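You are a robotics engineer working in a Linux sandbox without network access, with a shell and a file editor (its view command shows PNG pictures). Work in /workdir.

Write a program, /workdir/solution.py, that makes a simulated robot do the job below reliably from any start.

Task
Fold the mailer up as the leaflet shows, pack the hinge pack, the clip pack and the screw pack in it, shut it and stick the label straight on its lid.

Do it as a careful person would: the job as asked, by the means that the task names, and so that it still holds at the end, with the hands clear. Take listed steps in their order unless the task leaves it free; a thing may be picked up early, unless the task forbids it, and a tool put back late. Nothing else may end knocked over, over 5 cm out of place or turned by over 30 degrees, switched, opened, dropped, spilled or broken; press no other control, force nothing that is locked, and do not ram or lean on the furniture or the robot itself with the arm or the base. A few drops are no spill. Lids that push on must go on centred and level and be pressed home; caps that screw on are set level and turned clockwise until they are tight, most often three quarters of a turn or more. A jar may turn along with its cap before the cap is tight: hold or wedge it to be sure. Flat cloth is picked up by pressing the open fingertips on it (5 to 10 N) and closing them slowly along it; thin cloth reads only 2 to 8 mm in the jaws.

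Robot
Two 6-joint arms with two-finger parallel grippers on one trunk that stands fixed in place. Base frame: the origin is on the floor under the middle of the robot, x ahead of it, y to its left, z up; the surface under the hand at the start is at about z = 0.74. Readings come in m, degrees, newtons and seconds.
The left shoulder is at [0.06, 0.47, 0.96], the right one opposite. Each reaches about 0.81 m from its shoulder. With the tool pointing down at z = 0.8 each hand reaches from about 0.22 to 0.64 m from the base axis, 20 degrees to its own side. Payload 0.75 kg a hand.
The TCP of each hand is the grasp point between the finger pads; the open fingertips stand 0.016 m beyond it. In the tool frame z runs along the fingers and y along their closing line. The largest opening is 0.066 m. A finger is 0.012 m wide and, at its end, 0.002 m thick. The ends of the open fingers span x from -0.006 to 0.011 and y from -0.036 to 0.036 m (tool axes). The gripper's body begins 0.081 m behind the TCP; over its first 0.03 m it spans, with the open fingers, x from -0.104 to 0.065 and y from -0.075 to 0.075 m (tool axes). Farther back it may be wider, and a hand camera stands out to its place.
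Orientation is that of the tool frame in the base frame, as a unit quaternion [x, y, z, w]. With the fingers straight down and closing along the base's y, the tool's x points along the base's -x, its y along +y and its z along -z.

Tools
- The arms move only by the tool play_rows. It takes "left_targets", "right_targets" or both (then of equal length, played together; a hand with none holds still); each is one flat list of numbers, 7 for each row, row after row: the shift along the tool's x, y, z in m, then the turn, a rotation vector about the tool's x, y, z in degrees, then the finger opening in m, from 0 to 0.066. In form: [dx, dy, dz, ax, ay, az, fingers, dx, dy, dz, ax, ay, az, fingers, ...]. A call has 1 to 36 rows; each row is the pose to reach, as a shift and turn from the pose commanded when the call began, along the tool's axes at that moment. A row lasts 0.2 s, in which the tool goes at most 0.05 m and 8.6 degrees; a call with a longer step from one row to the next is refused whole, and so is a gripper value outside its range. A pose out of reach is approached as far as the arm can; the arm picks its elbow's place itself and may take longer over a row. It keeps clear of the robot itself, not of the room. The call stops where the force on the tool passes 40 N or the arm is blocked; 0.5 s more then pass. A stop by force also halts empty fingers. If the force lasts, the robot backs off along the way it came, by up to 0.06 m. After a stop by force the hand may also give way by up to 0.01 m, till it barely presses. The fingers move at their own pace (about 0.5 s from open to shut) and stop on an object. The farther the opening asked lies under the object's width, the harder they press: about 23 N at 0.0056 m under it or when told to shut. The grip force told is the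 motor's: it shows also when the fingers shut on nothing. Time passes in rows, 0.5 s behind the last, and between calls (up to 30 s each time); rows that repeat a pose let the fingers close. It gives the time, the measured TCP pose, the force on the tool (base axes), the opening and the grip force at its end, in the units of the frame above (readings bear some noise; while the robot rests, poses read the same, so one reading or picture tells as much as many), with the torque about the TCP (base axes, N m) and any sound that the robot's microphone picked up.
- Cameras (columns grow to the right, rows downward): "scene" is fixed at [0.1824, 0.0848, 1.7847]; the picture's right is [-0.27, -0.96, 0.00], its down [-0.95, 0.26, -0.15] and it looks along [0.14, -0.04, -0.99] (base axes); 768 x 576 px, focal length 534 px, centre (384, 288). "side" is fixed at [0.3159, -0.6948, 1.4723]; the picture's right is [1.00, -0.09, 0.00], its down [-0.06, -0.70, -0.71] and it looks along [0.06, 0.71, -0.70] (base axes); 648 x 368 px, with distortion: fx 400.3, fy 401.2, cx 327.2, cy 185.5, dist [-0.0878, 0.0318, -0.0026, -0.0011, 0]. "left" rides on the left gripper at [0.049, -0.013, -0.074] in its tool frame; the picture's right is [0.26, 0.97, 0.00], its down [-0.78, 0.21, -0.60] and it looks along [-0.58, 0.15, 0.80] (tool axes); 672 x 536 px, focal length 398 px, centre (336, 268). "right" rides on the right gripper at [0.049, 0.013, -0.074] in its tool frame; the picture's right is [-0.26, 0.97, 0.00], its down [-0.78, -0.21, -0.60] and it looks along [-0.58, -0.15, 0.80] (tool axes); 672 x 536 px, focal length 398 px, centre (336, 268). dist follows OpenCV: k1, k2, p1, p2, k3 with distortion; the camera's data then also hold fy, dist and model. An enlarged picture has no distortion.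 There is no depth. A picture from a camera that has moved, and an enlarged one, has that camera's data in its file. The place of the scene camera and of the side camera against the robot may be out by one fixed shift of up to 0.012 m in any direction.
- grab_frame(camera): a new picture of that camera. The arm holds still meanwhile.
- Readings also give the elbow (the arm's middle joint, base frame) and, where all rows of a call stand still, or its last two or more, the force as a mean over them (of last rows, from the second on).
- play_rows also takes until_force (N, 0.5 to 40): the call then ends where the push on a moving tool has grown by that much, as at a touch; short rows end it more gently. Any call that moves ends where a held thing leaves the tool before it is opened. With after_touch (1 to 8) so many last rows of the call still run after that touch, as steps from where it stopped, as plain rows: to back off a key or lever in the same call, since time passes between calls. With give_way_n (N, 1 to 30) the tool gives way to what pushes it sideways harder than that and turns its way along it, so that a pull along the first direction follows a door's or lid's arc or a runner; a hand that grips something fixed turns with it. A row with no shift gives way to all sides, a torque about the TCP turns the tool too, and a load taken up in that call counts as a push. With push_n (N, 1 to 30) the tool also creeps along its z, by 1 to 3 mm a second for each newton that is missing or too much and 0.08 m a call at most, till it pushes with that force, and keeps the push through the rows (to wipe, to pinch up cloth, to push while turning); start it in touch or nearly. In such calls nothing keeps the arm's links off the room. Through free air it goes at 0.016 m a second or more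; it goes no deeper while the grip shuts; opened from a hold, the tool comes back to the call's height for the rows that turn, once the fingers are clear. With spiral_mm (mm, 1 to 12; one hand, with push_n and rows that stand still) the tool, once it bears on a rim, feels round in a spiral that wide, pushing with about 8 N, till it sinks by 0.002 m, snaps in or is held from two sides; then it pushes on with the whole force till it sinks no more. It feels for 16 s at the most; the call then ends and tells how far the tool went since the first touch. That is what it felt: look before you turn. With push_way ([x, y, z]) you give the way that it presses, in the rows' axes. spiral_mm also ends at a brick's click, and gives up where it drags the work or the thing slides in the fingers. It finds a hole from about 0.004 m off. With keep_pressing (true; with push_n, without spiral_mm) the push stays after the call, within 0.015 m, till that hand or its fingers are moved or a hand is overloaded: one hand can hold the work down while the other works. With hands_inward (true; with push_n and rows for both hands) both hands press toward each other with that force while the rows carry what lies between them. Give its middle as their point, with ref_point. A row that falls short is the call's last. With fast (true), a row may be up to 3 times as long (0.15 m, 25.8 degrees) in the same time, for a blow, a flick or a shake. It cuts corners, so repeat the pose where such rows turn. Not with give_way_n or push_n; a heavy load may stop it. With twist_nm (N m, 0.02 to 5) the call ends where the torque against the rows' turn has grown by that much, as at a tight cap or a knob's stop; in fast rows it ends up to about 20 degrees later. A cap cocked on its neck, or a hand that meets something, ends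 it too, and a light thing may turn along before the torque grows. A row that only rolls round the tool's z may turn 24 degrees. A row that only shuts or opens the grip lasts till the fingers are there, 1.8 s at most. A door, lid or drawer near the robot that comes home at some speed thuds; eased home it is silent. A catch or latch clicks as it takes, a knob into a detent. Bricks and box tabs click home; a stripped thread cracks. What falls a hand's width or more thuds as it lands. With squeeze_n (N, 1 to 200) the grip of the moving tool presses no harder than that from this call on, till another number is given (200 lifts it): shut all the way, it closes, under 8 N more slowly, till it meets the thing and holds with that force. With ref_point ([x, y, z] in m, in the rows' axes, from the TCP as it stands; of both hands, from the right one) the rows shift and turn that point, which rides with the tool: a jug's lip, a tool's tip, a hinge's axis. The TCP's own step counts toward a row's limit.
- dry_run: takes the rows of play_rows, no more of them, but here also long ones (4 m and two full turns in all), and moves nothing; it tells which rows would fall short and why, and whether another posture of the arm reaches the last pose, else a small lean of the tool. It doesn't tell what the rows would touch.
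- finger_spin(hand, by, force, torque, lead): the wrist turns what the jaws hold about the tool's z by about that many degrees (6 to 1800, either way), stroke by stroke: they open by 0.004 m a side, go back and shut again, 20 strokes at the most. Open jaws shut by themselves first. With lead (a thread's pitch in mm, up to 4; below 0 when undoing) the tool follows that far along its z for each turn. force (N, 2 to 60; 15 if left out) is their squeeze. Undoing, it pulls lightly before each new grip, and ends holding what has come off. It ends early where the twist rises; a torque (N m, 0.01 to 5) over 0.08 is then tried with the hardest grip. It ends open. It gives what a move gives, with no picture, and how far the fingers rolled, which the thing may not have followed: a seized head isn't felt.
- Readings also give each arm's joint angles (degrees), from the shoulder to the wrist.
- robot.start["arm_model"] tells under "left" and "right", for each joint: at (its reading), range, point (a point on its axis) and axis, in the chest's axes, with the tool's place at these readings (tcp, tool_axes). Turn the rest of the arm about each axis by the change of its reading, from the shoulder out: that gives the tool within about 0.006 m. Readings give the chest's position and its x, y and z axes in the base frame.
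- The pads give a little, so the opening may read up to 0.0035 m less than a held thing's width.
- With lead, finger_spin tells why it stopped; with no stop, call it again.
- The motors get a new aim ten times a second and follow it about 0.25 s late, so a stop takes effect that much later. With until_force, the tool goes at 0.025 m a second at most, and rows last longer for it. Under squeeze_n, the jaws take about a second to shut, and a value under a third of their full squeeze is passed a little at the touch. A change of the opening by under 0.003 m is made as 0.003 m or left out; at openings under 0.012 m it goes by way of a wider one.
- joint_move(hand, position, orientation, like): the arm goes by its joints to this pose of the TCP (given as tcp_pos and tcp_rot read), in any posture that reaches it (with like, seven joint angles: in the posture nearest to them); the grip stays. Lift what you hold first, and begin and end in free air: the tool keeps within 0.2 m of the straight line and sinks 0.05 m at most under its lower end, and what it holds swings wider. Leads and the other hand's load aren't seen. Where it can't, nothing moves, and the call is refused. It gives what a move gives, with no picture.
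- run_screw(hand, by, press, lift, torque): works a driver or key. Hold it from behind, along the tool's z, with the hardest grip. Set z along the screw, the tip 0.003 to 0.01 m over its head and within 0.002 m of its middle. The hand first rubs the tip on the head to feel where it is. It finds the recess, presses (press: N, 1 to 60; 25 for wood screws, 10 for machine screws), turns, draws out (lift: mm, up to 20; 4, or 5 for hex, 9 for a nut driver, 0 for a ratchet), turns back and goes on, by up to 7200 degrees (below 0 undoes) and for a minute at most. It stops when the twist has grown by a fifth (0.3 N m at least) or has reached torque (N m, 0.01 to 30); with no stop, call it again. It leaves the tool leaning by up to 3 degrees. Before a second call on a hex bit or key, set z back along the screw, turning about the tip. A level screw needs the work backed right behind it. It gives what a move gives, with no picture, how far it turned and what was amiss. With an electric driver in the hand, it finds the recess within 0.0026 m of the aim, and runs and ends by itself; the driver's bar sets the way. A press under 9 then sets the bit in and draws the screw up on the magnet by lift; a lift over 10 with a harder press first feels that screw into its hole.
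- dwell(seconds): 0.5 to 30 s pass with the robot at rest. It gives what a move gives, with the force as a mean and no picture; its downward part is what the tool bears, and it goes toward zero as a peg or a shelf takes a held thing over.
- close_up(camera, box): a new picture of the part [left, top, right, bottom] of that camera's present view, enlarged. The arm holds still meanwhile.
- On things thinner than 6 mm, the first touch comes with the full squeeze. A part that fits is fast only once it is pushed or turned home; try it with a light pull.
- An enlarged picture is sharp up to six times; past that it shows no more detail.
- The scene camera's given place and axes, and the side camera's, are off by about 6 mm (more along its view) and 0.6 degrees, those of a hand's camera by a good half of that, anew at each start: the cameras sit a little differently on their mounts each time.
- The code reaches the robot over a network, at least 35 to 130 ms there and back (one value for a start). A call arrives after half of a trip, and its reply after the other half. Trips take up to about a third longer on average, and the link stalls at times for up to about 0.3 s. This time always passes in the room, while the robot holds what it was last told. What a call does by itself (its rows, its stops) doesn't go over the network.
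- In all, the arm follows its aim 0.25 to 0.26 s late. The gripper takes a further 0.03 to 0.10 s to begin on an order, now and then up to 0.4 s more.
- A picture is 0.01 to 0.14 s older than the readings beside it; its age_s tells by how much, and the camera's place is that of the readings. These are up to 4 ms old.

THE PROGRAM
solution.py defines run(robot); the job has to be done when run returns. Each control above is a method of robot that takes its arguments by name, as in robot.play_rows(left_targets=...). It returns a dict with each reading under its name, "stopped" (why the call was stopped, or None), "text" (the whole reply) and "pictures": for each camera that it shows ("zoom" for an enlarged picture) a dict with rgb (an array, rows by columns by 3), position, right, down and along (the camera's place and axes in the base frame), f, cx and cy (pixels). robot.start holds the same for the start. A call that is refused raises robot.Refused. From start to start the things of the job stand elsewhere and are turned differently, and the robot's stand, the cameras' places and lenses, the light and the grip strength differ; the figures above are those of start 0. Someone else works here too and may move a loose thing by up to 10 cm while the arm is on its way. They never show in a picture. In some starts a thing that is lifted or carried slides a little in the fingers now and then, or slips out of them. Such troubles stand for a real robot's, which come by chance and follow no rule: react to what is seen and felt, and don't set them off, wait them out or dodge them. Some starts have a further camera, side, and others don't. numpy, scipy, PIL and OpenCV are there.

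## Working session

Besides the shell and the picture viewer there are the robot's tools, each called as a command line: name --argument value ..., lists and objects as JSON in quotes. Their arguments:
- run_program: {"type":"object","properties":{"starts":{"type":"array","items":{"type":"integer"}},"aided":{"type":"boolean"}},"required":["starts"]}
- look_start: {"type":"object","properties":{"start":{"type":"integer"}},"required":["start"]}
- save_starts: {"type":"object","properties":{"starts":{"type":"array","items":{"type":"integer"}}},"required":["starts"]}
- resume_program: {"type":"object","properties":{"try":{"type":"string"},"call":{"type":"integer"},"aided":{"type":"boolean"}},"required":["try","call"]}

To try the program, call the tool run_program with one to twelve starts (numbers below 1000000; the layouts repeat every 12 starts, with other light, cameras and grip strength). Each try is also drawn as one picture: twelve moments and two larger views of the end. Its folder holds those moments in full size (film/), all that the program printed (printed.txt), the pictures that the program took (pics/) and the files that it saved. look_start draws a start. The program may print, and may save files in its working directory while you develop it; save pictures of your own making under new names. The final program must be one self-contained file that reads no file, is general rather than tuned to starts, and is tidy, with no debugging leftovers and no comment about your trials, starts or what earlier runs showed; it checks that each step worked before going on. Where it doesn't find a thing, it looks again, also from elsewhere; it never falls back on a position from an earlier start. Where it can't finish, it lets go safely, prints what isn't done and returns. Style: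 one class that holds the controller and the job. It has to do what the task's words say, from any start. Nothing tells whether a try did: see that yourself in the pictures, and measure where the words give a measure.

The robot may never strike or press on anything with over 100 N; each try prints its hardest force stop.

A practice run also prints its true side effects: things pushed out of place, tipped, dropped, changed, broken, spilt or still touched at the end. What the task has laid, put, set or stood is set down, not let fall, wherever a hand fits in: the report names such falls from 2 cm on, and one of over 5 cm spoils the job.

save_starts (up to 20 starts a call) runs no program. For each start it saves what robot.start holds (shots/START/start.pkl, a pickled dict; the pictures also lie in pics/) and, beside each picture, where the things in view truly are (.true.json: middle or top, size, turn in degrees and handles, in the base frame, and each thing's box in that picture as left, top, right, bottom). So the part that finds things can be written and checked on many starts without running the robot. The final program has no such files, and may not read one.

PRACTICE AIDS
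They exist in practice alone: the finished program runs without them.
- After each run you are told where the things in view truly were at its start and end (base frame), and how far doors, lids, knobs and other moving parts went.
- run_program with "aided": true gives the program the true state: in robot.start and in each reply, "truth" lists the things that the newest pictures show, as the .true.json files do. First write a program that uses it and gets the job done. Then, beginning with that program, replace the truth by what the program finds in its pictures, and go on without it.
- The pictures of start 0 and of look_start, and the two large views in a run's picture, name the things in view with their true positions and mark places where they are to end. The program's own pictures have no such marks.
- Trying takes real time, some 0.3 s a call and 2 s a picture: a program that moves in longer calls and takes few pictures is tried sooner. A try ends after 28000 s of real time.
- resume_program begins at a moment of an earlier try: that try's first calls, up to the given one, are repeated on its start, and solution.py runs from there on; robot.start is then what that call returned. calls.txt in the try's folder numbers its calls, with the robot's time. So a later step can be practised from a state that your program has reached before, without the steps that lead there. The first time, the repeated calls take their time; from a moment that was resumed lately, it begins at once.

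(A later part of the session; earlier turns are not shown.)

```bash
cd /workdir && cat src/b_ctl.py src/d_place.py src/i_job.py src/z_run.py
```

```text
class Job:
    # ------------------------------------------------------------------ the arms
    def __init__(self, robot):
        self.robot, self.now = robot, robot.start
        self.todo = "placing the blank"                         # the step in hand
        self.table = TABLE
        self.origin, self.yaw = A([350, 0, TABLE]), -90.0       # the mailer's frame
        self.zero = {h: np.zeros(6) for h in HANDS}             # true less read joint angles
        self.mount = {h: np.zeros(6) for h in HANDS}            # true less told place of a hand camera
        self.scene_fix = np.zeros(6)
        self.shift = {h: np.zeros(3) for h in HANDS}            # true less told place of a shoulder
        self.wrist = {h: np.zeros(6) for h in HANDS}            # true less told seat of the fingers
        self.folds = dict.fromkeys(list(PANELS)[1:], 0.0)       # the angle of each crease
        self.room = ROOM                                        # points on other things, in the base frame
        self.grip, self.bent = {h: 66.0 for h in HANDS}, {h: 1 for h in HANDS}
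        self.sent, self.goal, self.way, self.trim, self.push = {}, {}, {}, {}, {}
        self.clicks = 0                                         # how many the microphone has picked up
        self.locked = set()                                     # sides whose tabs have clicked
        self.packs = {}                                         # each pack's foot, yaw and size as last seen
        self.laid = set()                                       # packs that a hand has set in the mailer
        self.adrift = set()                                     # hands whose command is not exactly known
        for h in HANDS:
            self.push[h] = np.zeros(3)
            self.rest(h)
        self.scene = View(robot.start["pictures"]["scene"])
        self.cast = {camera: self.colour_cast(View(robot.start["pictures"][camera])) for camera in ("scene", *HANDS)}

    def call(self, name, **arguments):
        try:
            reply = getattr(self.robot, name)(**arguments)
        except self.robot.Refused as refusal:
            raise Trouble(str(refusal)) from None
        if "left_tcp_pos" in reply:
            self.now = reply
        self.clicks += sum(heard.count("click") for heard in re.findall("heard:.*", reply["text"]))
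        return reply

    def reading(self, h):
        tool = Rotation.from_quat(self.now[h + "_tcp_rot"]).as_matrix()
        return 1000 * A(self.now[h + "_tcp_pos"]) + tool @ TIP, tool

    def joints(self, h):
        """The joint angles as read, refined by the finer reading of the tool's pose."""
        coarse = np.delete(A(self.now[h + "_joint angles"], float), 2)
        fine = inverse(h, *self.reading(h), np.copysign(1, coarse[4]))
        return fine if fine is not None and abs(fine - coarse).max() < 1 else coarse

    def opening(self, h):
        return 1000 * self.now[h + "_opening"]

    def stopped(self, h):
        """After a stop the robot commands the pose that it measured; an arm that rests on nothing has sagged since."""
        q = self.joints(h)
        self.sent[h] = forward(h, q - (self.push[h][2] > -10) * yielding(h, q, np.zeros(3))[0])
        self.adrift.add(h)

    def rest(self, h):
        """Takes the arm's present pose as its aim."""
        self.stopped(h)
        self.goal[h], self.way[h], self.trim[h], self.push[h] = self.joints(h), np.zeros(6), np.zeros(6), np.zeros(3)

    def anchor(self, h):
        """Rows are relative; in free air, this gives the hand the command that it is thought to have."""
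        place, tool = self.sent[h]
        self.call("joint_move", hand=h, position=((place - tool @ TIP) / 1000).tolist(),
                  orientation=Rotation.from_matrix(tool).as_quat().tolist(), like=np.insert(self.goal[h], 2, 0).tolist())
        self.adrift.discard(h)

    def rebend(self, h, bent):
        """Bends a wrist down (1) or up (-1), high over its own side of the table."""
        if self.bent[h] != bent:
            place = self.local([440, -330 * SIDE[h], self.table + 220])
            tools = {1: pointing(25 * SIDE[h] - self.yaw, 78), -1: pointing(10 * SIDE[h] - self.yaw, 28, 90 * SIDE[h])}
            self.fly(**{h: (place, tools[-bent])})
            self.bent[h] = bent
            q = self.goal[h] = self.solve(h, place, tools[bent])
            self.sent[h] = forward(h, q - yielding(h, q, np.zeros(3))[0])
            self.anchor(h)

    def world(self, place):
        return self.origin + A(place, float) @ turn("z", self.yaw).T

    def local(self, place):
        return (A(place, float) - self.origin) @ turn("z", self.yaw)

    def true_pose(self, h, q):
        place, tool = forward(h, q + self.zero[h])
        return place + self.shift[h] + tool @ self.wrist[h][:3], tool @ rotation(self.wrist[h][3:])

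    def pose_at(self, h, q):
        place, tool = self.true_pose(h, q)
        return self.local(place), turn("z", -self.yaw) @ tool

    def pose(self, h):
        """Where the fingertips truly are, in the mailer's frame."""
        return self.pose_at(h, self.joints(h))

    def aim(self, h):
        return self.pose_at(h, self.goal[h])

    def lag(self, h):
        return self.pose(h)[0] - self.aim(h)[0]

    def solve(self, h, place, tool):
        tool = turn("z", self.yaw) @ tool @ rotation(-self.wrist[h][3:])
        q = inverse(h, self.world(place) - self.shift[h] - tool @ self.wrist[h][:3], tool, self.bent[h])
        return None if q is None else q - self.zero[h]

    def reach(self, h, place, tool):
        """Joint angles for a pose; at the end of the arm's reach the tool leans a little, away from the shoulder."""
        lean = unit(np.cross(tool[:, 2], place - self.local([60, -470 * SIDE[h], 960])))
        for angle in np.arange(0, 12, 0.5):
            q = self.solve(h, place, rotation(angle * lean) @ tool)
            if q is not None:
                return q
        raise Trouble(f"the {h} hand cannot reach {np.round(self.world(place))}")

    def easy(self, h, place, tool):
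        """Whether a pose lies well within reach, with the wrist bent enough to be steered."""
        q = self.solve(h, place, tool)
        return q is not None and q[2] > 34 and abs(q[4]) > 24

    def path(self, h, stops, step=30, swing=6.5):
        """Rows (joints, opening, push) through stops of (place, tool axes, opening, push); None keeps one."""
        rows = []
        last = [*self.aim(h), self.grip[h], self.push[h]]
        for stop in stops:
            stop = list(stop) + [None] * 4
            new = [a if b is None else A(b, float) for a, b in zip(last, stop)]
            spin = rotvec(last[1].T @ new[1])
            n = int(np.ceil(max(1, norm(new[0] - last[0]) / step, norm(spin) / swing, norm(new[3] - last[3]) / 4) - 1e-3))
            for u in np.arange(1, n + 1) / n:
                q = self.reach(h, last[0] + u * (new[0] - last[0]), last[1] @ rotation(u * spin))
                rows.append((q, float(new[2]), last[3] + u * (new[3] - last[3])))
            last = new
        return rows

    @staticmethod
    def sweep(h, q0, q1):
        """Joint angles, row by row, of a quick move through free air."""
        places, tools = zip(*(forward(h, q) for q in np.linspace(q0, q1, 11)))
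        pace = max(norm(np.diff(places, axis=0)).max() / 72,
                   max(norm(rotvec(a.T @ b)) for a, b in zip(tools, tools[1:])) / 17)
        n = int(np.ceil(10 * pace)) + 1
        return [q0 + u * (q1 - q0) for u in (np.r_[0.5, np.arange(1.5, n - 1), n - 1] / (n - 1) if n > 1 else [1])]

    def obstacles(self, h, but=None):
        """Points on all that a hand has to keep clear of, but for the pack of that name."""
        card = np.vstack([DOTS[key] @ axes[:, :2].T + shift + 1.5 * axes[:, 2]
                          for key, (axes, shift, _) in panels(self.folds).items()])
        place, tool = self.aim(OTHER[h])
        return np.vstack([card[card[:, 2] > 6], place + HAND @ tool.T, self.local(self.room)]
                         + [self.local(self.pack_top(name)) for name in self.packs if name != but])

    def route(self, h, place, tool, grip=None, load=None):
        """Rows that take the arm by its joints to a pose, with a detour where the direct way is not clear."""
        grip = self.grip[h] if grip is None else grip
        start, goal, points = self.goal[h], self.reach(h, place, tool), self.obstacles(h, load)
        width = max(grip, self.grip[h], self.opening(h))

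        def near(q):
            place, tool = self.pose_at(h, q)
            ways = [(0, 0, 70), (0, -50, 90), (90 * SIDE[h], -30, 60), -90 * tool[:, 2], (0, -40, 170), (120 * SIDE[h], -60, 150)]
            ways = [(0, 0, 30), (70 * SIDE[h], 0, 10), (90 * SIDE[h], -60, 20), (0, -70, 20), *ways[:2]] if load else ways
            return [q] + [v for v in (self.solve(h, place + way, tool) for way in ways) if v is not None]

        def risk(q0, q1):
            count = 2 + int(abs(q1 - q0).max() / 3)
            poses = [self.pose_at(h, q) for q in np.linspace(q0, q1, count)[1:-1]]
            return sum(max(0, 22 - min(clearance(points, *pose, width, bool(load)), pose[0][2] + 5)) ** 2 / 20
                       for pose in poses) + abs(q1 - q0).max() / 30

        legs = [(start, goal)]
        if risk(start, goal) > abs(goal - start).max() / 30 + 3:
            outs, ins = ([(risk(q, v), v) for v in near(q)] for q in (start, goal))
            (_, out), (_, into) = min(product(outs, ins), key=lambda p: p[0][0] + p[1][0] + risk(p[0][1], p[1][1]))
            legs = [(a, b) for a, b in ((start, out), (out, into), (into, goal)) if a is not b]
        rows = [q for a, b in legs for q in [*self.sweep(h, a, b), b]][:-1]
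        return [(q, grip, np.zeros(3)) for q in rows]

    def play(self, plans, ways=None, resume=6, **options):
        """Plays rows for one hand or both, with each joint's sag and friction made up for."""
        count = max(map(len, plans.values()))
        for first in range(0, count, 36):
            targets = {}
            for h, plan in plans.items():
                origin, axes = self.sent[h]
                origin, targets[h + "_targets"] = origin - axes @ TIP, []
                for k in range(first, min(first + 36, count)):
                    q, self.grip[h], self.push[h] = plan[min(k, len(plan) - 1)]
                    self.way[h] = ways[h] if ways else np.clip(self.way[h] + (q - self.goal[h]) / 0.1, -1, 1)
                    self.goal[h] = q
                    sag, band = yielding(h, q, turn("z", self.yaw) @ self.push[h])
                    place, tool = self.sent[h] = forward(h, q - sag + band * self.way[h] + self.trim[h])
                    shift = (place - tool @ TIP - origin) @ axes / 1000
                    targets[h + "_targets"] += [*map(float, shift), *map(float, rotvec(axes.T @ tool)),
                                                float(np.clip(self.grip[h] / 1000, 0, 0.066))]
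            reply = self.call("play_rows", **targets, **options)
            if "held thing" in (reply["stopped"] or "") and resume:
                # Card that yields between the fingers is taken for a thing that slips: go on from there.
                done = first + int(re.search(r"row (\d+)", reply["stopped"])[1]) - 1
                for h in HANDS:
                    self.stopped(h)
                rest = {h: plans.get(h, [])[done:] or [(self.goal[h], self.grip[h], self.push[h])] for h in HANDS}
                return self.play(rest, resume=resume - 1, **options)
            astray = any(norm(self.lag(h)) > 35 + 5 * norm(self.push[h][:2]) for h in plans)
            if reply["stopped"] or "out of reach" in reply["text"] or astray:
                for h in HANDS if reply["stopped"] else plans:
                    self.rest(h)
                raise Trouble(reply["stopped"] or "a hand fell short of its way")

    def go(self, h, *stops, step=30, swing=6.5, **options):
        """Takes a hand through stops. If the other holds the mailer down, it takes up the sideways push."""
        plans, other = {h: self.path(h, stops, step, swing)}, OTHER[h]
        if self.push[other][2] < -10:
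            plans[other] = [(self.goal[other], self.grip[other], self.push[other] + 0.8 * (self.push[h] - push) * [1, 1, 0])
                            for *_, push in plans[h]]
        self.play(plans, **options)

    def fly(self, **poses):
        """Takes hands through free air to (place, tool axes[, opening])."""
        for h in poses:
            self.trim[h] = np.zeros(6)
        self.play({h: self.route(h, *pose) for h, pose in poses.items()}, fast=True)
        for h in self.adrift & set(poses):
            self.anchor(h)

    def settle(self, *hands, within=0.8):
        """Trims the command of hands in free air till they stand where they should."""
        for most in (16, 13, 10, 8):
            plans, ways = {}, {}
            for h in (h for h in hands if norm(self.lag(h)) > within):
                if norm(self.lag(h)) > most:
                    raise Trouble(f"something is in the {h} hand's way")
                error = self.goal[h] - self.joints(h)
                error *= abs(error) > [0.04, 0.04, 0.05, 0.1, 0.1, 0.3]
                back = (error != 0) & (error * self.way[h] <= 0)
                self.trim[h] = self.trim[h] + np.clip(np.where(back, 0.5, 1) * error, -1, 1)
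                plans[h], ways[h] = [(self.goal[h], self.grip[h], self.push[h])], np.where(back, np.sign(error), self.way[h])
            if not plans:
                break
            self.play(plans, ways)

    def park(self, *hands):
        """Takes hands up and aside, out of the scene camera's way."""
        for h in hands:
            self.rebend(h, 1)
        poses = {h: (self.local([300, -400 * SIDE[h], self.table + 230]), pointing(55 * SIDE[h] - self.yaw, 75)) for h in hands}
        if self.adrift or any(norm(self.aim(h)[0] - place) > 1 for h, (place, _) in poses.items()):
            self.fly(**poses)

    def venture(self, step):
        """Does a step; if it meets with trouble, says so and draws the hands back."""
        try:
            step()
        except Trouble as trouble:
            print(f"Trouble with {self.todo}: {trouble}")
            self.let_go()

    def let_go(self):
        """Takes all pushes off and draws the hands back from the work, the one that holds it down last."""
        for h in sorted(HANDS, key=lambda h: -self.push[h][2]):
            place, tool = self.aim(h)
            ways = (-65 * tool[:, 2] + 10 * UP, 65 * UP, 30 * UP) if place[2] < 170 else ()
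            for way in ways:
                try:
                    self.go(h, (None, None, None, 0 * UP), (None, None, min(66, self.opening(h) + 10)), (None,),
                            (place + way,), step=12)
                    break
                except Trouble:
                    place = self.aim(h)[0]


    # ------------------------------------------------------------------ placing the blank
    def press(self, force, inward=0, height=30, **poses):
        """Comes down on (place, tool axes[, opening]) and keeps pressing there."""
        self.fly(**{h: (p[0] + height * UP, p[1], p[2] if len(p) > 2 else 0) for h, p in poses.items()})
        self.play({h: self.path(h, [(p[0] + [0, 0, 8],)], 13) for h, p in poses.items()})
        self.settle(*poses)
        self.play({h: self.path(h, [(p[0],), (None, None, None, inward - force * UP)]) for h, p in poses.items()})
        for _ in range(3):
            sunk = {h: self.lag(h)[2] for h in poses if self.lag(h)[2] < -2.5}
            if not sunk:
                return
            if any(self.pose(h)[0][2] < poses[h][0][2] - 12 for h in sunk):
                break
            self.play({h: self.path(h, [(self.aim(h)[0] + [0, 0, depth],)]) for h, depth in sunk.items()})
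        raise Trouble("a hand finds nothing to press on")

    def release(self, *hands, up=30):
        """Takes the push off, parts the fingers, which may have caught the card, and lifts the hands."""
        self.play({h: self.path(h, [(None, None, None, 0 * UP), (None, None, max(10, self.grip[h])), (None,),
                                    (self.aim(h)[0] + up * UP,)], 15) for h in hands})

    def fingertip_for(self, h, track):
        """The steepest tool axes with which a hand can follow these places over the table, or None."""
        if self.world(track)[:, 0].min() < 270:
            return None
        tools = (pointing(55 * SIDE[h] - self.yaw, pitch, 30 * SIDE[h]) for pitch in (85, 72, 60))
        return next((tool for tool in tools if all(self.easy(h, place, tool) for place in track)), None)

    def plan_drag(self):
        """Tracks and tool axes for two fingertips that drag the flat blank a stretch towards its home."""
        middle, rest = A([0, 62, 0.0]), wrap(-90 - self.yaw)
        spots = A([(x, y, 3) for x in range(-200, 201, 20) for y in range(-90, 241, 20)
                   if cv2.pointPolygonTest(OUTLINE.astype(np.float32), (x, y), True) > 16])
        for most, farthest in ((65, 150), (45, 150), (30, 100), (15, 80), (0, 50)):
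            angle = np.clip(rest, -most, most)
            goal = [*HOME, 0] + turn("z", -90) @ middle - [55 * min(1, abs(rest - angle) / 20), 0, -self.table]
            shift = self.local(goal) - middle
            shift *= min(1, farthest / (norm(shift) + 1e-6))
            tracks = np.stack([middle + u * shift + (spots - middle) @ turn("z", u * angle).T for u in np.linspace(0, 1, 5)], 1)
            options = [[(track, tool) for track in tracks for tool in [self.fingertip_for(h, track)] if tool is not None]
                       for h in HANDS]
            pairs = sorted(product(*options), key=lambda pair: (
                abs(norm(pair[0][0][0] - pair[1][0][0]) - 240) + 0.5 * norm(pair[0][0][0] + pair[1][0][0] - 2 * middle)
                + 400 * (pair[0][1][2, 2] + pair[1][1][2, 2])))
            for (left, left_tool), (right, right_tool) in pairs:
                if (self.world(left) - self.world(right))[:, 1].min() > 110 and all(
                        clearance(a + HAND @ left_tool.T, b, right_tool) > 32 for a, b in zip(left, right)):
                    return {"left": (left, left_tool), "right": (right, right_tool)}
        raise Trouble("the blank is out of reach")

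    def drag(self, tracks, force=12):
        """Presses fingertips on the card and slides it along their tracks."""
        self.press(force, **{h: (track[0], tool) for h, (track, tool) in tracks.items()})
        count = int(max(norm(np.diff(track, axis=0)).max() for track, _ in tracks.values()) / 10) + 1
        plans = {}
        for h, (track, _) in tracks.items():
            track = track - track[0] + self.aim(h)[0]
            places = np.vstack([np.linspace(a, b, count + 1)[1:] for a, b in zip(track, track[1:])])
            ways = np.repeat(np.diff(track, axis=0), count, 0)
            pushes = 0.3 * force * ways / (norm(ways)[:, None] + 2) - [0, 0, force]
            plans[h] = self.path(h, [(place, None, None, push) for place, push in zip(places, pushes)])
        self.play(plans)
        for _ in range(3):
            lags = {h: self.lag(h) * [1, 1, 0] for h in tracks if norm(self.lag(h)[:2]) > 3}
            more = {h: min(force / 7, 0.8 * norm(lag) / self.give(h, unit(lag))) * unit(lag) for h, lag in lags.items()}
            if more:
                self.play({h: self.path(h, [(None, None, None, self.push[h] - more[h]), (None,)]) for h in more})
        self.release(*tracks)

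    def end_spot(self, h):
        """Where, and with what tool axes, shut fingers can press on their own end of the mailer.

        On a rolled wall the fingers stand side by side: one under the other would dig into its top."""
        if self.folds["inner", SIDE[h]] > 80:
            return posed(h, (86, -28, 61), 180, 28)
        return self.floor_spot(h)

    def floor_spot(self, h):
        flat = max(self.folds[name, SIDE[h]] for name in ("outer", *EARS)) < 30
        place, tool = posed(h, (80 if flat else 45, -14, 3), 180, 78, -90)
        return place, turn("x", 6) @ tool

    def hold_end(self, h):
        """Holds the mailer down at the hand's own end: by its floor, astride a rolled wall where there is room.

        Once it is packed, it is held by that wall's top."""
        if self.folds["inner", SIDE[h]] <= 80 or abs(self.origin[1]) > 70:
            self.press(18, **{h: self.floor_spot(h)})
        elif any(map(self.in_mailer, self.packs)):
            self.press(16, inward=[-1.3 * SIDE[h], 0, 0], **{h: (*self.end_spot(h), 30)})
        else:
            place, tool = posed(h, (103, -14, 3), 180, 90, -90)
            self.press(20, height=75, **{h: (place, turn("x", 6) @ tool, 60)})

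    def bring(self, goal):
        """Slides the mailer till it lies square at that place; it takes two hands to turn it or once it is packed."""
        for _ in range(4):
            shift, angle = self.local([*goal, self.table]), wrap(-90 - self.yaw)
            if norm(shift) < 14 and abs(angle) < 5.5:
                return
            if abs(angle) > 4 or any(map(self.in_mailer, self.packs)):
                spots, angle = {h: self.end_spot(h) for h in HANDS}, np.clip(angle, -25, 25)
            else:
                h = "left" if self.origin[1] + goal[1] > 30 else "right"
                spots, angle = {h: posed(h, (15, -12, 3), 150, 84, -120)}, 0
            self.drag({h: (A([u * shift + turn("z", u * angle) @ place for u in (0, 0.5, 1)]),
                           turn("z", angle) @ tool) for h, (place, tool) in spots.items()})
            carried = {name: self.local(self.packs[name][0]) for name in self.packs if self.in_mailer(name)}
            self.origin, self.yaw = self.world(shift), self.yaw + angle
            self.packs.update({name: (self.world(foot), self.packs[name][1] + angle, self.packs[name][2]) for name, foot in carried.items()})
            self.look()

    def at_home(self):
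        return norm(self.origin[:2] - HOME) < 9 and abs(wrap(self.yaw + 90)) < 3

    def get_ready(self):
        """Calibrates hands and cameras on the flat blank and brings it before the robot, lid away."""
        self.find_blank()
        for _ in range(5):
            before, at_home = self.world(OUTLINE @ np.eye(2, 3)), self.at_home()
            views = self.survey()
            view = self.find_blank()
            if norm(self.world(OUTLINE @ np.eye(2, 3)) - before).max() > 3:
                continue
            good = self.calibrate(views)
            self.fix_scene(view)
            if good and at_home:
                return
            for _ in range(10):
                if self.at_home():
                    break
                self.venture(lambda: self.drag(self.plan_drag()))
                self.find_blank()
        raise Trouble("the blank could not be placed and measured")

    # ------------------------------------------------------------------ the job
    def achieve(self, what, where, step, done, *doubtful, holder=None, tries=4):
        """Does a step, with the mailer at that place and held down, till a look at it shows that it has worked."""
        def held_step():
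            self.bring(where)
            if holder:
                self.hold_end(holder)
                self.ang('held', holder)
            step(attempt)
            if holder:
                self.release(holder, up=max(40, 85 - self.aim(holder)[0][2]))

        self.todo = what
        for attempt in self.attempts(what, tries):
            self.venture(held_step)
            self.look(*doubtful)
            if done():
                return
        raise Trouble(f"{tries} tries did not do it")

    def fold_end(self, h, where, roomy):
        """Folds the ears of one end in, raises its side wall at the roomy place and rolls it over them."""
        side = SIDE[h]
        self.achieve(f"the {h} ears", where, lambda attempt: self.fold_ears(h, attempt), lambda: self.ears_in(h),
                     *[(name, side) for name in EARS], "front", "back", holder=OTHER[h])
        self.achieve(f"the {h} side wall", roomy, lambda attempt: self.raise_side(h, attempt),
                     lambda: self.folds["outer", side] > 42, ("outer", side), holder=OTHER[h])
        self.achieve(f"the {h} inner wall", where, lambda attempt: self.close_side(h, attempt),
                     lambda: side in self.locked and self.folds["outer", side] > 80, ("outer", side), holder=OTHER[h])
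        self.folds.update(side_folds(side, SIDE_STATES[-1]), front=90.0, back=89.0)

    def fold_tray(self):
        self.achieve("raising the lid", HOME, self.lift_back, lambda: self.folds["back"] > 25, "back")
        self.achieve("the front wall", LEFT_WORK, self.raise_front, lambda: self.folds["front"] > 84, "front", tries=6)
        self.achieve("the back wall", LEFT_WORK, self.crease_back, lambda: self.folds["back"] > 85.5, "back")
        self.fold_end("left", LEFT_WORK, LEFT_WORK)
        self.fold_end("right", RIGHT_WORK, self.clear_of_feeder())

    def pack(self, name):
        def done():
            self.locate(name)
            return name in self.laid and self.stowed(name)

        self.locate(name)
        self.achieve(f"the {name}", RIGHT_WORK, lambda _: self.stow("left", name), done, tries=6)

    def shut(self):
        self.achieve("the tuck flap", RIGHT_WORK, lambda attempt: self.crease_tuck("left", 116 + 5 * attempt),
                     lambda: self.look_aside("tuck", 45, 170, 50) > 50, holder="right")
        for h in HANDS:
            self.achieve(f"the {h} wing", RIGHT_WORK, lambda attempt: self.crease_wing(h, 170 + 2 * attempt),
                         lambda: self.folds["wing", SIDE[h]] > 78, ("wing", SIDE[h]))
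        self.achieve("shutting the lid", RIGHT_WORK, lambda attempt: self.shut_lid("left", attempt),
                     self.lid_is_shut, "lid")

    def work(self):
        self.get_ready()
        self.view_room()
        self.make_room()
        self.fold_tray()
        for name in PACKS:
            self.pack(name)
        self.shut()
        self.achieve("the label", LABEL_WORK, lambda _: self.stick_label(), self.labelled)
        self.achieve("pressing the label down", LABEL_WORK, lambda _: self.dab_label("left"), self.lid_is_shut)
        self.park(*HANDS)

    def finish(self):
        """Does the job; where it cannot be finished, lets go and tells what is left."""
        try:
            self.work()
        except Trouble as trouble:
            print(f"Not done: {self.todo} and all that follows ({trouble}).")
            self.let_go()
            with suppress(Trouble):
                self.park(*HANDS)
        else:
            print("The mailer is folded, packed, shut and labelled.")


def run(robot):
    Job(robot).finish()
```

```bash
cd /workdir && cat src/c_see.py src/g_shut.py src/dev.py; cat r.sh seg.sh; cat dev/t2.py
```

```text
    # ------------------------------------------------------------------ seeing the folded mailer
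    def placed(self, state):
        """Axes, shift and flat outline of each panel in the base frame."""
        frame, origin = turn("z", state["yaw"]), A([state["x"], state["y"], self.table])
        return {key: (frame @ axes, origin + frame @ shift, shape) for key, (axes, shift, shape) in panels(state).items()}

    def sketch(self, view, state):
        """The mailer as a view from above would show it: 1 on its faces and 2 on cut edges that face up."""
        image, parts = np.zeros(view.rgb.shape[:2], np.uint8), []
        for key, (axes, shift, shape) in self.placed(state).items():
            face = shape @ axes[:, :2].T + shift
            cuts = CUTS[key] @ axes.T + shift
            along = cuts[:, 1] - cuts[:, 0]
            upward = np.cross(along, axes[:, 2]) / norm(along)[:, None]
            upward *= np.sign(((cuts[:, 0] - face.mean(0)) * upward).sum(1))[:, None]
            parts.append((face[:, 2].max(), [face, face + 3 * axes[:, 2]], cuts[upward[:, 2] > 0.6]))
        for _, faces, cuts in sorted(parts, key=lambda part: part[0]):
            for face in np.round(16 * view.pixel(A(faces)) - 8).astype(np.int32):
                cv2.fillPoly(image, [face], 1, shift=4)
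            cv2.polylines(image, np.round(16 * view.pixel(cuts) - 8).astype(np.int32), False, 2, 2, shift=4)
        return image

    def hidden(self, view):
        """The part of a view that the arms hide."""
        if view.hand:
            return self.finger_mask(view, 7)
        mask = np.zeros(view.rgb.shape[:2], np.uint8)
        for h in HANDS:
            q = self.joints(h)
            (place, tool), links = self.true_pose(h, q), chain(h, q + self.zero[h])[1][1:4]
            wider = np.outer([1, 1, 1, 0, 0, 0, 0], [0, self.opening(h) / 2, 0]) + 5
            parts = [place + A(list(product(*zip(low - more, high + more)))) @ tool.T for (low, high), more in zip(HAND_BOXES, wider)]
            parts += [(ends[:, None] + 110 * (CUBE - UP / 2)).reshape(-1, 3) for ends in (links[:2], links[1:])]
            for part in parts:
                cv2.fillConvexPoly(mask, cv2.convexHull(view.pixel(part).clip(-9999, 9999).astype(np.int32)), 1)
        return mask

    def evidence(self, view):
        """Per pixel: what speaks for a face of the card and for the dashes of a cut edge; what is hidden; how brown it is."""
        red, blue, hidden = view.soft[..., 0], view.soft[..., 2], self.hidden(view)
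        ground = view.point(np.moveaxis(np.indices(red.shape)[::-1], 0, -1).astype(float), self.table)
        warmth = (red - blue) / (red + blue + 10)
        rough = (self.cardness(view.soft) > 0.5) & ((abs(ground[..., :2] - [400, 0]) < [250, 480]).all(-1) | bool(view.hand))
        if rough.mean() < 0.003:
            raise Trouble("the mailer is not to be seen")
        card, table = np.median(warmth[rough]), np.median(warmth[~rough])
        brown = (warmth - table) / (card - table)
        face = np.clip((brown - 0.68) / 0.3, -0.5, 0.5) * rough - 0.5 * ~rough
        grey = view.soft.mean(2)
        dashes = np.sqrt(cv2.cornerMinEigenVal(grey, 5).clip(0)) / (cv2.blur(grey, (7, 7)) + 25)
        return face * (hidden == 0), cv2.GaussianBlur(dashes, (0, 0), 1.2) * rough / 0.012, hidden, brown.clip(0, 1)

    def refine(self, view, evidence, state, expected, spread):
        """Draws the mailer's outline and cut edges onto those in the view; also gives the share of its outline found."""
        (_, dashes, hidden, brown), keys = evidence, list(state)

        def rim(values, offset=0):
            axes, shift, _ = zip(*self.placed(dict(zip(keys, values))).values())
            axes, shift = A(axes)[RIM_PANEL], A(shift)[RIM_PANEL]
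            return (axes @ (RIM + offset * UP)[..., None])[..., 0] + shift, (axes @ RIM_ALONG[..., None])[..., 0], axes[..., 2]

        def misfit(values):
            error = ((view.pixel(rim(values, offset)[0]) - at) * normal).sum(1)[good]
            return np.r_[np.arcsinh(error / leeway) / 2, (values - [expected[k] for k in keys]) / [spread[k] for k in keys]]

        values = A([state[key] for key in keys])
        for reach in (9, 5, 3.5):
            image, (points, along, thick) = self.sketch(view, dict(zip(keys, values))), rim(values)
            across = unit(np.cross(along, points - view.place))
            drawn = [map_coordinates(image, view.pixel(points + k * across).T[::-1] - 0.5, order=0) for k in (-2.8, 0, 2.8)]
            shown = map_coordinates(hidden, view.pixel(points).T[::-1] - 0.5, order=0) == 0
            outward = across * np.where(drawn[2] == 0, 1, -1)[:, None]
            cut, outline = drawn[1] == 2, (drawn[0] == 0) != (drawn[2] == 0)
            offset = 1.5 * np.sign((thick * outward).sum(1))[:, None]
            edge = view.edges(brown, rim(values, offset)[0], along, outward, reach)
            offset *= ~cut[:, None]
            ridge = view.edges(dashes, points, along, outward, reach, ridge=True)
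            at, normal, leeway = np.where(cut[:, None], ridge[0], edge[0]), edge[1], reach / 4
            good = np.where(cut, ridge[2] > 1.5, outline & (edge[2] > 0.13)) & shown
            values = least_squares(misfit, values, max_nfev=5).x
        return dict(zip(keys, values)), (edge[2] > 0.13)[outline & shown].sum() / ((outline & shown).sum() + 1)

    def fit(self, view, doubtful=()):
        """Fits the mailer's frame and creases to a view and tells how well; the doubtful creases may be at any angle."""
        evidence = face, dashes, hidden, _ = self.evidence(view)
        cut = (np.maximum(face, 0) + np.minimum(dashes, 2.5) - 0.8) * (hidden == 0)
        area, creases = (norm(self.origin - view.place) / view.f) ** 2, self.folds
        state = expected = {"x": self.origin[0], "y": self.origin[1], "yaw": self.yaw, **creases}
        spread = {**dict.fromkeys(creases, 1.5), "front": 6, "back": 6, "x": 30, "y": 30, "yaw": 30}
        choices = {key: [side_folds(key[1], angles) for angles in SIDE_STATES] if key[0] == "outer"
                   else LID_STATES if key == "lid"
                   else [{key: a} for a in np.arange(-30 if key[0] in EARS else 0, 120, 2.0)] for key in doubtful}
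        spread.update({key: 30 for choice in choices.values() for key in choice[0]})
        if self.locked:             # a rolled side holds the walls upright
            spread.update(front=1.5, back=3)
            choices.update(front=[], back=[])

        def score(state):
            image = self.sketch(view, state)
            strain = sum(4 * abs(state[key] - angle) / spread[key] for key, angle in creases.items())
            return area * (face[image == 1].sum() + cut[image == 2].sum()) - strain

        for step in (8, 4, 4, 2):
            for key in (key for key in state if spread[key] > 2):
                changes = [{key: state[key] + way * step / (1 + (key == "yaw"))} for way in (0, -1, 1)]
                state = max(({**state, **change} for change in changes + choices.get(key, []) * (step > 2)), key=score)
        for side in (-1, 1):
            if state["outer", side] > 72:       # a side stands that steep only when it is rolled
                state.update(side_folds(side, SIDE_STATES[-1]))
                creases.update(side_folds(side, SIDE_STATES[-1]))
                spread.update(side_folds(side, [1.5] * 3))
        expected = {key: state[key] if spread[key] > 6 else value for key, value in expected.items()}
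        state, share = self.refine(view, evidence, state, expected, spread)
        self.origin, self.yaw = A([state.pop("x"), state.pop("y"), self.table]), state.pop("yaw")
        self.folds = {key: state[key] if spread[key] > 2 else angle for key, angle in creases.items()}
        return share

    def seek_mailer(self, about):
        """Finds the mailer, as far as it is folded, anywhere on the table and within a quarter turn of that yaw."""
        view = self.scene_view()
        face = self.evidence(view)[0]
        card = cv2.morphologyEx((face > 0).astype(np.uint8), cv2.MORPH_CLOSE, np.ones((5, 5), np.uint8))
        _, _, sizes, middles = cv2.connectedComponentsWithStats(card)
        seen, found = view.point(middles[1 + sizes[1:, 4].argmax()], self.table + 30), []
        for yaw in np.arange(-90, 90, 5.0) + about:
            state = {"x": seen[0], "y": seen[1], "yaw": yaw, **self.folds}
            drawn = view.point(np.argwhere(self.sketch(view, state)).mean(0)[::-1], self.table + 30)
            state["x"], state["y"] = (2 * seen - drawn)[:2]
            gain = face[self.sketch(view, state) > 0].sum() * (1 - abs(yaw - about) / 1200)
            found.append((gain, state["x"], state["y"], wrap(yaw)))
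        _, x, y, self.yaw = max(found)
        self.origin = A([x, y, self.table])

    def look(self, *doubtful):
        """Takes the hands away and measures the mailer anew; seeks it if it is not where it was."""
        self.park(*HANDS)
        folds, yaw, results = self.folds, self.yaw, []
        for about, more in ((None, ()), (yaw, ()), (yaw, ("front", "back")), (yaw + 180, ())):
            self.folds = folds
            if about is not None:
                self.seek_mailer(about)
            view = self.scene_view(self.world([0, 40, 30]), 600)
            results.append((self.fit(view, (*doubtful, *more)), self.origin, self.yaw, self.folds))
            if results[-1][0] > 0.75:
                break
        share, self.origin, self.yaw, self.folds = max(results, key=lambda result: result[0])
        if share < 0.6:
            raise Trouble("the mailer is not as it should be")

    def check_place(self):
        """Makes sure, past the hands, that the mailer still lies where it was."""
        known = origin, yaw, _ = self.origin, self.yaw, self.folds
        share = self.fit(self.scene_view(self.world([0, 40, 30]), 600))
        moved = share < 0.5 or norm(self.origin - origin) > 7 or abs(self.yaw - yaw) > 4
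        self.origin, self.yaw, self.folds = known
        if moved:
            raise Trouble("the mailer has been moved")

    def view_room(self):
        """Notes the post bin and the label feeder as things to keep clear of."""
        view, inside = self.scene_view(), True
        for height in (35, 90):
            colours, grid = self.plan_view(view, self.table + height, 14)
            red, green, blue = np.moveaxis(colours, -1, 0)
            inside = inside & (green - blue > 0.55 * (green + 15)) & (red > 0.95 * green) & (grid[..., 0] > 520)
        rim = grid[cv2.morphologyEx(inside.astype(np.uint8), cv2.MORPH_OPEN, np.ones((2, 2), np.uint8)) > 0]
        x, y, _, yaw = self.find_label()[:4]
        feeder = A(list(product(range(-60, 61, 15), range(-20, 101, 15), [40, FEEDER_HEIGHT]))) @ turn("z", yaw).T
        self.room = np.vstack([ROOM, feeder + [x, y, self.table]]
                              + [np.c_[rim, np.full(len(rim), self.table + height)] for height in (35, 90)])


    # ------------------------------------------------------------------ the lid
    def crease_wing(self, h, angle):
        """Pushes a wing over while the other hand, astride the front wall, presses on the floor."""
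        holder, stops = OTHER[h], []
        for y, z, pitch in ((-62, 85, 72), (-61, 28, 75), (-65, 13, 86), (-66, 3, 90)):
            place, tool = posed(holder, (0, y, z), 90, pitch, 82)
            stops.append((place, turn("y", 7 * SIDE[holder]) @ tool, 56))
        self.fly(**{holder: stops[0]})
        self.settle(holder, within=3)
        self.go(holder, *stops[1:3], step=15)
        self.settle(holder, within=1.5)
        self.go(holder, stops[3], (None, None, None, -22 * UP), step=6)
        self.ang('held')
        self.push_over(h, ("wing", SIDE[h]), WING, angle, 14, 7)
        self.go(holder, (None, None, None, 0 * UP), *stops[2::-1], step=15)

    def crease_tuck(self, h, angle):
        """Clamps the tuck flap by its corner and turns it about its crease."""
        def stop(angle, opening, back=0):
            axes, shift, _ = panels({**self.folds, "tuck": angle})["tuck"]
            place, tool = posed(h, (52, 238, 1.5), 208, 0, -90)
            return axes @ (place - back * tool[:, 2]) + shift, axes @ tool, opening

        start, rest = self.folds["tuck"], SET * angle
        self.fly(**{h: stop(start, 36, 60)})
        self.go(h, stop(start, 36), step=20)
        self.settle(h, within=1.5)
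        self.go(h, stop(start, 0), (None,), squeeze_n=12)
        self.ang('clamped')
        self.go(h, *[(*stop(a, 0), [0, 0.8, 0]) for a in np.linspace(start, angle, 20)[1:]])
        self.call("dwell", seconds=4)
        self.ang('tuck')
        self.go(h, *[(*stop(a, 0), 0 * UP) for a in np.linspace(angle, rest, 8)[1:]])
        self.go(h, stop(rest, 26), (None,), stop(rest, 26, 60))
        self.folds["tuck"] = rest

    def shut_stops(self, h, keys):
        stops = []
        for lid, y, pitch, opening, push_y, push_z in keys:
            tool = turn("y", 14 * SIDE[h]) @ pointing(90, pitch, -90 * SIDE[h])
            far = spot({"back": 91, "lid": lid - 1}, "lid", -8 * SIDE[h], y, 0)
            stops.append((far - opening / 2 * tool[:, 1] * np.sign(tool[1, 1]), tool, opening, A([0, push_y, push_z])))
        return stops

    def pinch_stop(self, h, lid, tuck):
        """The stop at which the fingertips hold lid and tuck flap at these angles."""
        folds = {"back": 91, "lid": lid - 1, "tuck": tuck}
        _, y, z = spot(folds, "lid", 0, 176, 0) - spot(folds, "tuck", 0, 254, 0)
        pitch = 92 - np.degrees(np.arctan2(z, y))
        return self.shut_stops(h, [(lid, 176, pitch, min(66, np.hypot(y, z)), -0.2, -0.3 - (lid - 46) / 12)])[0]

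    def tuck_in(self, h, most):
        """Tips the lid forward and pinches the tuck flap in, to that angle, as it nears the front wall.

        Till then the other hand holds the mailer by its side wall's top, in front of the wing."""
        holder, tipped = OTHER[h], self.folds["lid"] > 35
        self.press(16, inward=[-1.3 * SIDE[holder], 0, 0], **{holder: (*posed(holder, (90, -32, 61), 180, 24), 28)})
        self.ang('held')
        stops = self.shut_stops(h, STRADDLE[1:2] if tipped else TIP_LID)
        self.fly(**{h: (stops[0][0] + 55 * UP, *stops[0][1:3])})
        self.go(h, stops[0], step=20)
        for stop in stops[1:]:
            self.go(h, stop, step=8)
            if self.lag(h)[2] > 14:
                raise Trouble("the lid does not go down")
        if not tipped:
            self.call("dwell", seconds=8)
            self.ang('tipped')
        self.go(h, *self.shut_stops(h, STRADDLE[2:] if tipped else STRADDLE), step=12)
        self.ang('rest')
        for tuck in np.linspace(72, most, 8):
            place, tool, opening, push = self.pinch_stop(h, 47, tuck)
            self.go(h, (place, tool, None, push), (place, tool, opening), squeeze_n=20)
        self.ang('pinched')
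        self.go(h, self.pinch_stop(h, 54, most), self.pinch_stop(h, 61, most), step=5)
        self.ang('61')
        self.release(holder, up=8)
        self.back_off(holder)
        self.ang('free')
        self.go(h, self.pinch_stop(h, 66, most - 3), self.pinch_stop(h, 70, most - 10), step=5)
        self.ang('70')

    def shut_lid(self, h, attempt):
        """Gets the tuck flap behind the front wall and presses the lid home."""
        stops = self.shut_stops(h, PRESS_LID)
        if self.folds["lid"] < 68:
            self.tuck_in(h, 128 + 4 * attempt)
        else:
            stops = stops[2:]
            self.fly(**{h: (stops[0][0] + 50 * UP, *stops[0][1:3])})
        self.go(h, *stops, step=5)
        self.call("dwell", seconds=8)
        self.ang('shut')
        self.release(h, up=50)
        self.folds.update(LID_STATES[-1])

    def look_aside(self, panel, y, z, pitch):
        """Measures a crease from the left side, as a view from above does not show how high its panel stands."""
        self.fly(left=(*posed("left", (190, y, z), 180, pitch), 66))
        self.call("dwell", seconds=0.5)
        frame = self.origin, self.yaw
        self.fit(self.hand_view("left"), [panel])
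        self.origin, self.yaw = frame
        return self.folds[panel]

    def lid_is_shut(self):
        self.folds.update(LID_STATES[-1])
        self.look_aside("lid", -25, 135, 55)
        self.look()
        return self.folds["lid"] > 82

import pickle, os, time, traceback
np.set_printoptions(precision=2, suppress=True, linewidth=200)
def print(*a):
    with open('log.txt', 'a') as f: f.write(' '.join(map(str, a)) + '\n')
def _enc(o):
    if isinstance(o,View): return {'__view__':{k:v for k,v in vars(o).items() if k!='soft'}}
    if isinstance(o,dict): return {k:_enc(v) for k,v in o.items()}
    if isinstance(o,(list,tuple)): return type(o)(_enc(v) for v in o)
    return o
def _dec(o):
    if isinstance(o,dict):
        if '__view__' in o:
            v=View.__new__(View); v.hand=None; v.cast=1; v.__dict__.update(o['__view__']); v.soft=cv2.GaussianBlur(v.rgb.astype(np.float32),(0,0),0.7)/v.cast; return v
        return {k:_dec(v) for k,v in o.items()}
    if isinstance(o,(list,tuple)): return type(o)(_dec(v) for v in o)
    return o
def dump(o,p): pickle.dump(_enc(o),open(p,'wb'))
def undump(p): return _dec(pickle.load(open(p,'rb')))
AB={'left':'L','right':'R','front':'f','back':'b','outer':'o','inner':'i','wall':'w','top':'t','ear':'e'}
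class Dev(Job):
    def __init__(s, robot, load=None):
        s.T={}; s.n=0; s.k=0; s.t0=time.time()
        if load:
            s.folds={}; s.cast=dict.fromkeys(('scene',*HANDS),1); s.room=ROOM; s.clicks=0; s.locked=set(); s.laid=set(); s.packs={}; s.bent={h:1 for h in HANDS}; s.__dict__.update(undump(load)); s.folds={**dict.fromkeys(list(PANELS)[1:],0.),**s.folds}; s.robot=robot; s.k=0; s.trace=0; s.t0=time.time()
        else:
            super().__init__(robot); s.cams=dict(robot.start['pictures'])
            for t in robot.start.get('truth') or []: s.T[t['name']]=dict(t,t=0)
    def call(s,name,**a):
        r=super().call(name,**a); s.n+=1
        for t in r.get('truth') or []: s.T[t['name']]=dict(t,t=s.now['t'])
        if r.get('stopped'): print('STOP',s.n,r['stopped'])
        for l in r.get('text','').split('\n'):
            if name not in ('grab_frame','close_up') and l.strip() and not l.startswith(('t:','left_','right_','left joints','right joints','chest','truth','stops so far','stopped in')): print('TEXT',s.n,s.now['t'],l[:200])
        return r
    def play(s,plans,*a,**k):
        for h,p in plans.items():
            Q=A([r[0] for r in p])
            if abs(Q[:,4]).min()<18 and not k.get('fast'): print('near singular',s.n,h,Q[abs(Q[:,4]).argmin()].round())
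        try: super().play(plans,*a,**k)
        finally:
            if not k.get('fast'):
                print(f"~ {s.n} t={s.now['t']:.1f} "+' | '.join(f"{h[0]} p={s.pose(h)[0].round(1)} e={s.lag(h).round(1)} F={s.push[h].round(1)} op={s.opening(h):.0f}" for h in HANDS if h in plans or norm(s.push[h])>0))
    def check(s,name):
        d={k:v for k,v in s.__dict__.items() if k!='robot'}; dump(d,f'ck_{name}.pkl'); print(f'== checkpoint {name} call {s.n} t={s.now["t"]}')
    def show(s,tag,*hs):
        for h in hs:
            p,R=s.pose(h); a,Ra=s.aim(h)
            print(f"{tag} t={s.now['t']} {h[0]} p={np.round(p,1)} err={np.round(p-a,1)} rot={np.round(rotvec(R@Ra.T),1)} op={s.opening(h):.1f}")
    def snap(s,name,cams=('scene',),at=(0,30,30),size=420):
        s.k+=1
        for c in cams:
            if c in HANDS: p=s.call('grab_frame',camera=c)['pictures'][c]
            else:
                C=View(s.cams[c]); P=s.world(at); u,v=C.pixel(P); hh,ww=C.rgb.shape[:2]
                w=min(size*C.f/norm(P-C.place)/2,ww/2,hh/2*4/3); h=w*.75; u=np.clip(u,w,ww-w); v=np.clip(v,h,hh-h)
                p=s.call('close_up',camera=c,box=[int(u-w),int(v-h),int(u+w),int(v+h)])['pictures']['zoom']
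            cv2.imwrite(f's{s.k:03d}_{name}_{c}.png'.replace(' ','_'),p['rgb'][:,:,::-1])
        s.state(name)
    def state(s,tag=''):
        o=[]
        for n,t in sorted(s.T.items()):
            if 'now' in t and t['t']>=s.now['t']-.01 and abs(t['now'])>.5: o.append(''.join(AB.get(w,w) for w in n.split()[1:])+f"={t['now']:.0f}")
        m=s.T.get('mailer')
        if m: print(f'  #{s.k}',tag,'box',np.round(s.local(A(m['centre'])*1000)),round(wrap(m['yaw']-s.yaw)),'tilt',m['tilt'],'' if m['t']>=s.now['t']-.01 else '(old)',' '.join(o))
def run(robot):
    try: main(robot)
    except Exception: print("\n".join(l[:160] for l in traceback.format_exc().split("\n") if "^^" not in l))
def lower(place,tool,g):
    y=tool[:,1]*np.sign(tool[2,1]); return A(place,float)+y*(g/2+2)
def _ang(s,tag='',*cams):
    if not s.T: return
    s.snap(str(tag),cams=[c for c in ('side','scene') if c in s.cams]+list(cams),size=440)
Dev.ang=_ang
def _angle(s,name):
    s.call('grab_frame',camera='scene'); t=s.T.get('mailer '+name)
    return round(t['now'],1) if t and t['t']>=s.now['t']-.01 else None
Dev.angle=_angle
NAMES={'front':'front wall','back':'back wall','lid':'lid','tuck':'tuck flap'}
for m_,n_ in ((-1,'left'),(1,'right')):
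    for k_,t_ in (('front ear','front ear'),('back ear','back ear'),('wing','lid wing'),('outer','outer wall'),('top','wall top'),('inner','inner wall')): NAMES[k_,m_]=n_+' '+t_
def _true(s): return {k:s.T['mailer '+n]['now'] for k,n in NAMES.items() if 'mailer '+n in s.T and s.T['mailer '+n]['t']>=s.now['t']-.01}
Dev.true=_true
def _keep(s,name,view,doubt=()):
    s.k+=1; cv2.imwrite(f's{s.k:03d}_{name}.png',view.rgb[:,:,::-1])
    dump(dict(hid=s.hidden(view),doubt=doubt,view=view,T=s.T,true=s.true(),origin=s.origin,yaw=s.yaw,folds=dict(s.folds),table=s.table),f'g{s.k:03d}_{name}.pkl')
Dev.keep=_keep
def load(robot,name='cal',run='024'):
    import glob
    F=[(abs(undump(f)['now']['t']-robot.start['t']),f) for f in glob.glob(f'/workdir/runs/{run}_start*/ck_{name}.pkl')]
    print('load',min(F)); return Dev(robot,load=min(F)[1])
def _fit(j,v,doubt=()):
    before=j.origin,j.yaw,dict(j.folds); j.lastview=None
    q=Job.fit(j,v,doubt); j.lastq=q
    if j.T:
        after=j.origin,j.yaw,j.folds; j.origin,j.yaw,j.folds=before
        j.call("grab_frame",camera="scene"); j.keep('_'.join(map(nm,doubt))[:30] or 'look',v,doubt); j.origin,j.yaw,j.folds=after; j.state('look')
    else:
        j.k+=1; cv2.imwrite(f's{j.k:03d}_look.png',v.rgb[:,:,::-1])
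        dump(dict(hid=j.hidden(v),doubt=doubt,view=v,T={},true={},origin=before[0],yaw=before[1],folds=before[2],table=j.table),f'g{j.k:03d}_look.pkl')
    T=j.true()
    print('     fit',round(q,3),j.origin[:2].round(1),round(j.yaw,1),' '.join(f"{nm(k)}={a:.0f}"+(f"({T[k]:.0f})" if k in T else '') for k,a in j.folds.items() if k in doubt or k in ('front','back') or (k[0] in ('top','inner') and ('outer',k[1]) in doubt)))
    return q
Dev.fit=_fit
def nm(k): return k if isinstance(k,str) else k[0].replace(' ear','E')+'LR'[k[1]>0]

class Enough(Exception): pass
def _attempts(j,what,tries):
    skip=getattr(j,'skip',None); first=0
    if getattr(j,'ending',0): raise Enough
    if skip: j.skip=None; first=int(skip[-1])
    if getattr(j,'until',None) and j.until in what: j.ending=1
    for a in range(first,tries):
        print('=====',what,a,j.n,j.now['t']); j.check(f'{what}{a}'.replace(' ','_')); yield a
Dev.attempts=_attempts
def _skipper(name):
    def f(j,*a,**k):
        skip=getattr(j,'skip',None)
        if skip and not (name=='achieve' and a[0].replace(' ','_')==skip[:-1]): return
        return getattr(Job,name)(j,*a,**k)
    setattr(Dev,name,f)
for n_ in ('achieve','get_ready','view_room','make_room','locate'): _skipper(n_)
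def resume(robot,until=None):
    import glob
    F=sorted((abs(float(l.split('t=')[1])-robot.start['t']),f,l.split()[2]) for f in glob.glob('/workdir/runs/*/log.txt') if f>'/workdir/runs/089' for l in open(f) if l.startswith('== checkpoint') and l.split()[2][-1].isdigit())
    T=robot.start['t']; G=[]
    for d,f,n in F:
        if d>40: break
        c=undump(os.path.dirname(f)+f'/ck_{n}.pkl'); L=open(os.path.dirname(f)+'/calls.txt').read().split('\n') if os.path.exists(os.path.dirname(f)+'/calls.txt') else []
        if any(l.startswith(f"{c['n']} {T:.1f} s") for l in L): G.append((d,os.path.dirname(f)+f'/ck_{n}.pkl',n))
    F=G
    print('resume',F[0]); j=Dev(robot,load=F[0][1]); j.skip=F[0][2]; j.until=until; j.ending=0
    return j
def finish(j):
    try: j.work(); print('ALL DONE')
    except Enough: print('ENOUGH')
    except Trouble as t:
        print('NOT DONE',j.todo,t); j.let_go()
    j.snap('end',size=400); j.check('end')
#!/bin/bash
# r.sh 'until' : build a solution that resumes at the matching checkpoint and stops after that step
cd /workdir; echo "def main(robot):
    finish(resume(robot, ${1:+\"$1\"}))" > dev/r.py; ./b.sh dev/r.py
#!/bin/bash
# [T=1] seg.sh run_start 'from pattern' nlines
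cd /workdir; grep -v '^== check' runs/$1/log.txt | grep -v "^${T:+ZZ}~" | sed -n "/$2/,\$p" | head -${3:-40} | ./flt.sh | cut -c1-${W:-165}
def main(robot):
    j=resume(robot); j.skip=None
    def rep(n):
        j.look(); j.locate(n); print('rel',n,j.local(j.packs[n][0]).round(1),j.stowed(n))
    n='hinge pack'; rep(n)
    old=PACKS[n]
    PACKS[n]=(*old[:3],(40,-8)); j.venture(lambda:j.slide_pack('left',n)); rep(n)
    PACKS[n]=old; j.venture(lambda:j.slide_pack('left',n)); rep(n)
    j.until='screw'
    n='clip pack'; old=PACKS[n]
    PACKS[n]=(*old[:3],(-49,-8)); j.locate(n); j.stow("left",n); rep(n)
    PACKS[n]=old; j.venture(lambda:j.slide_pack('left',n)); rep(n)
    j.snap('end',size=400)
```

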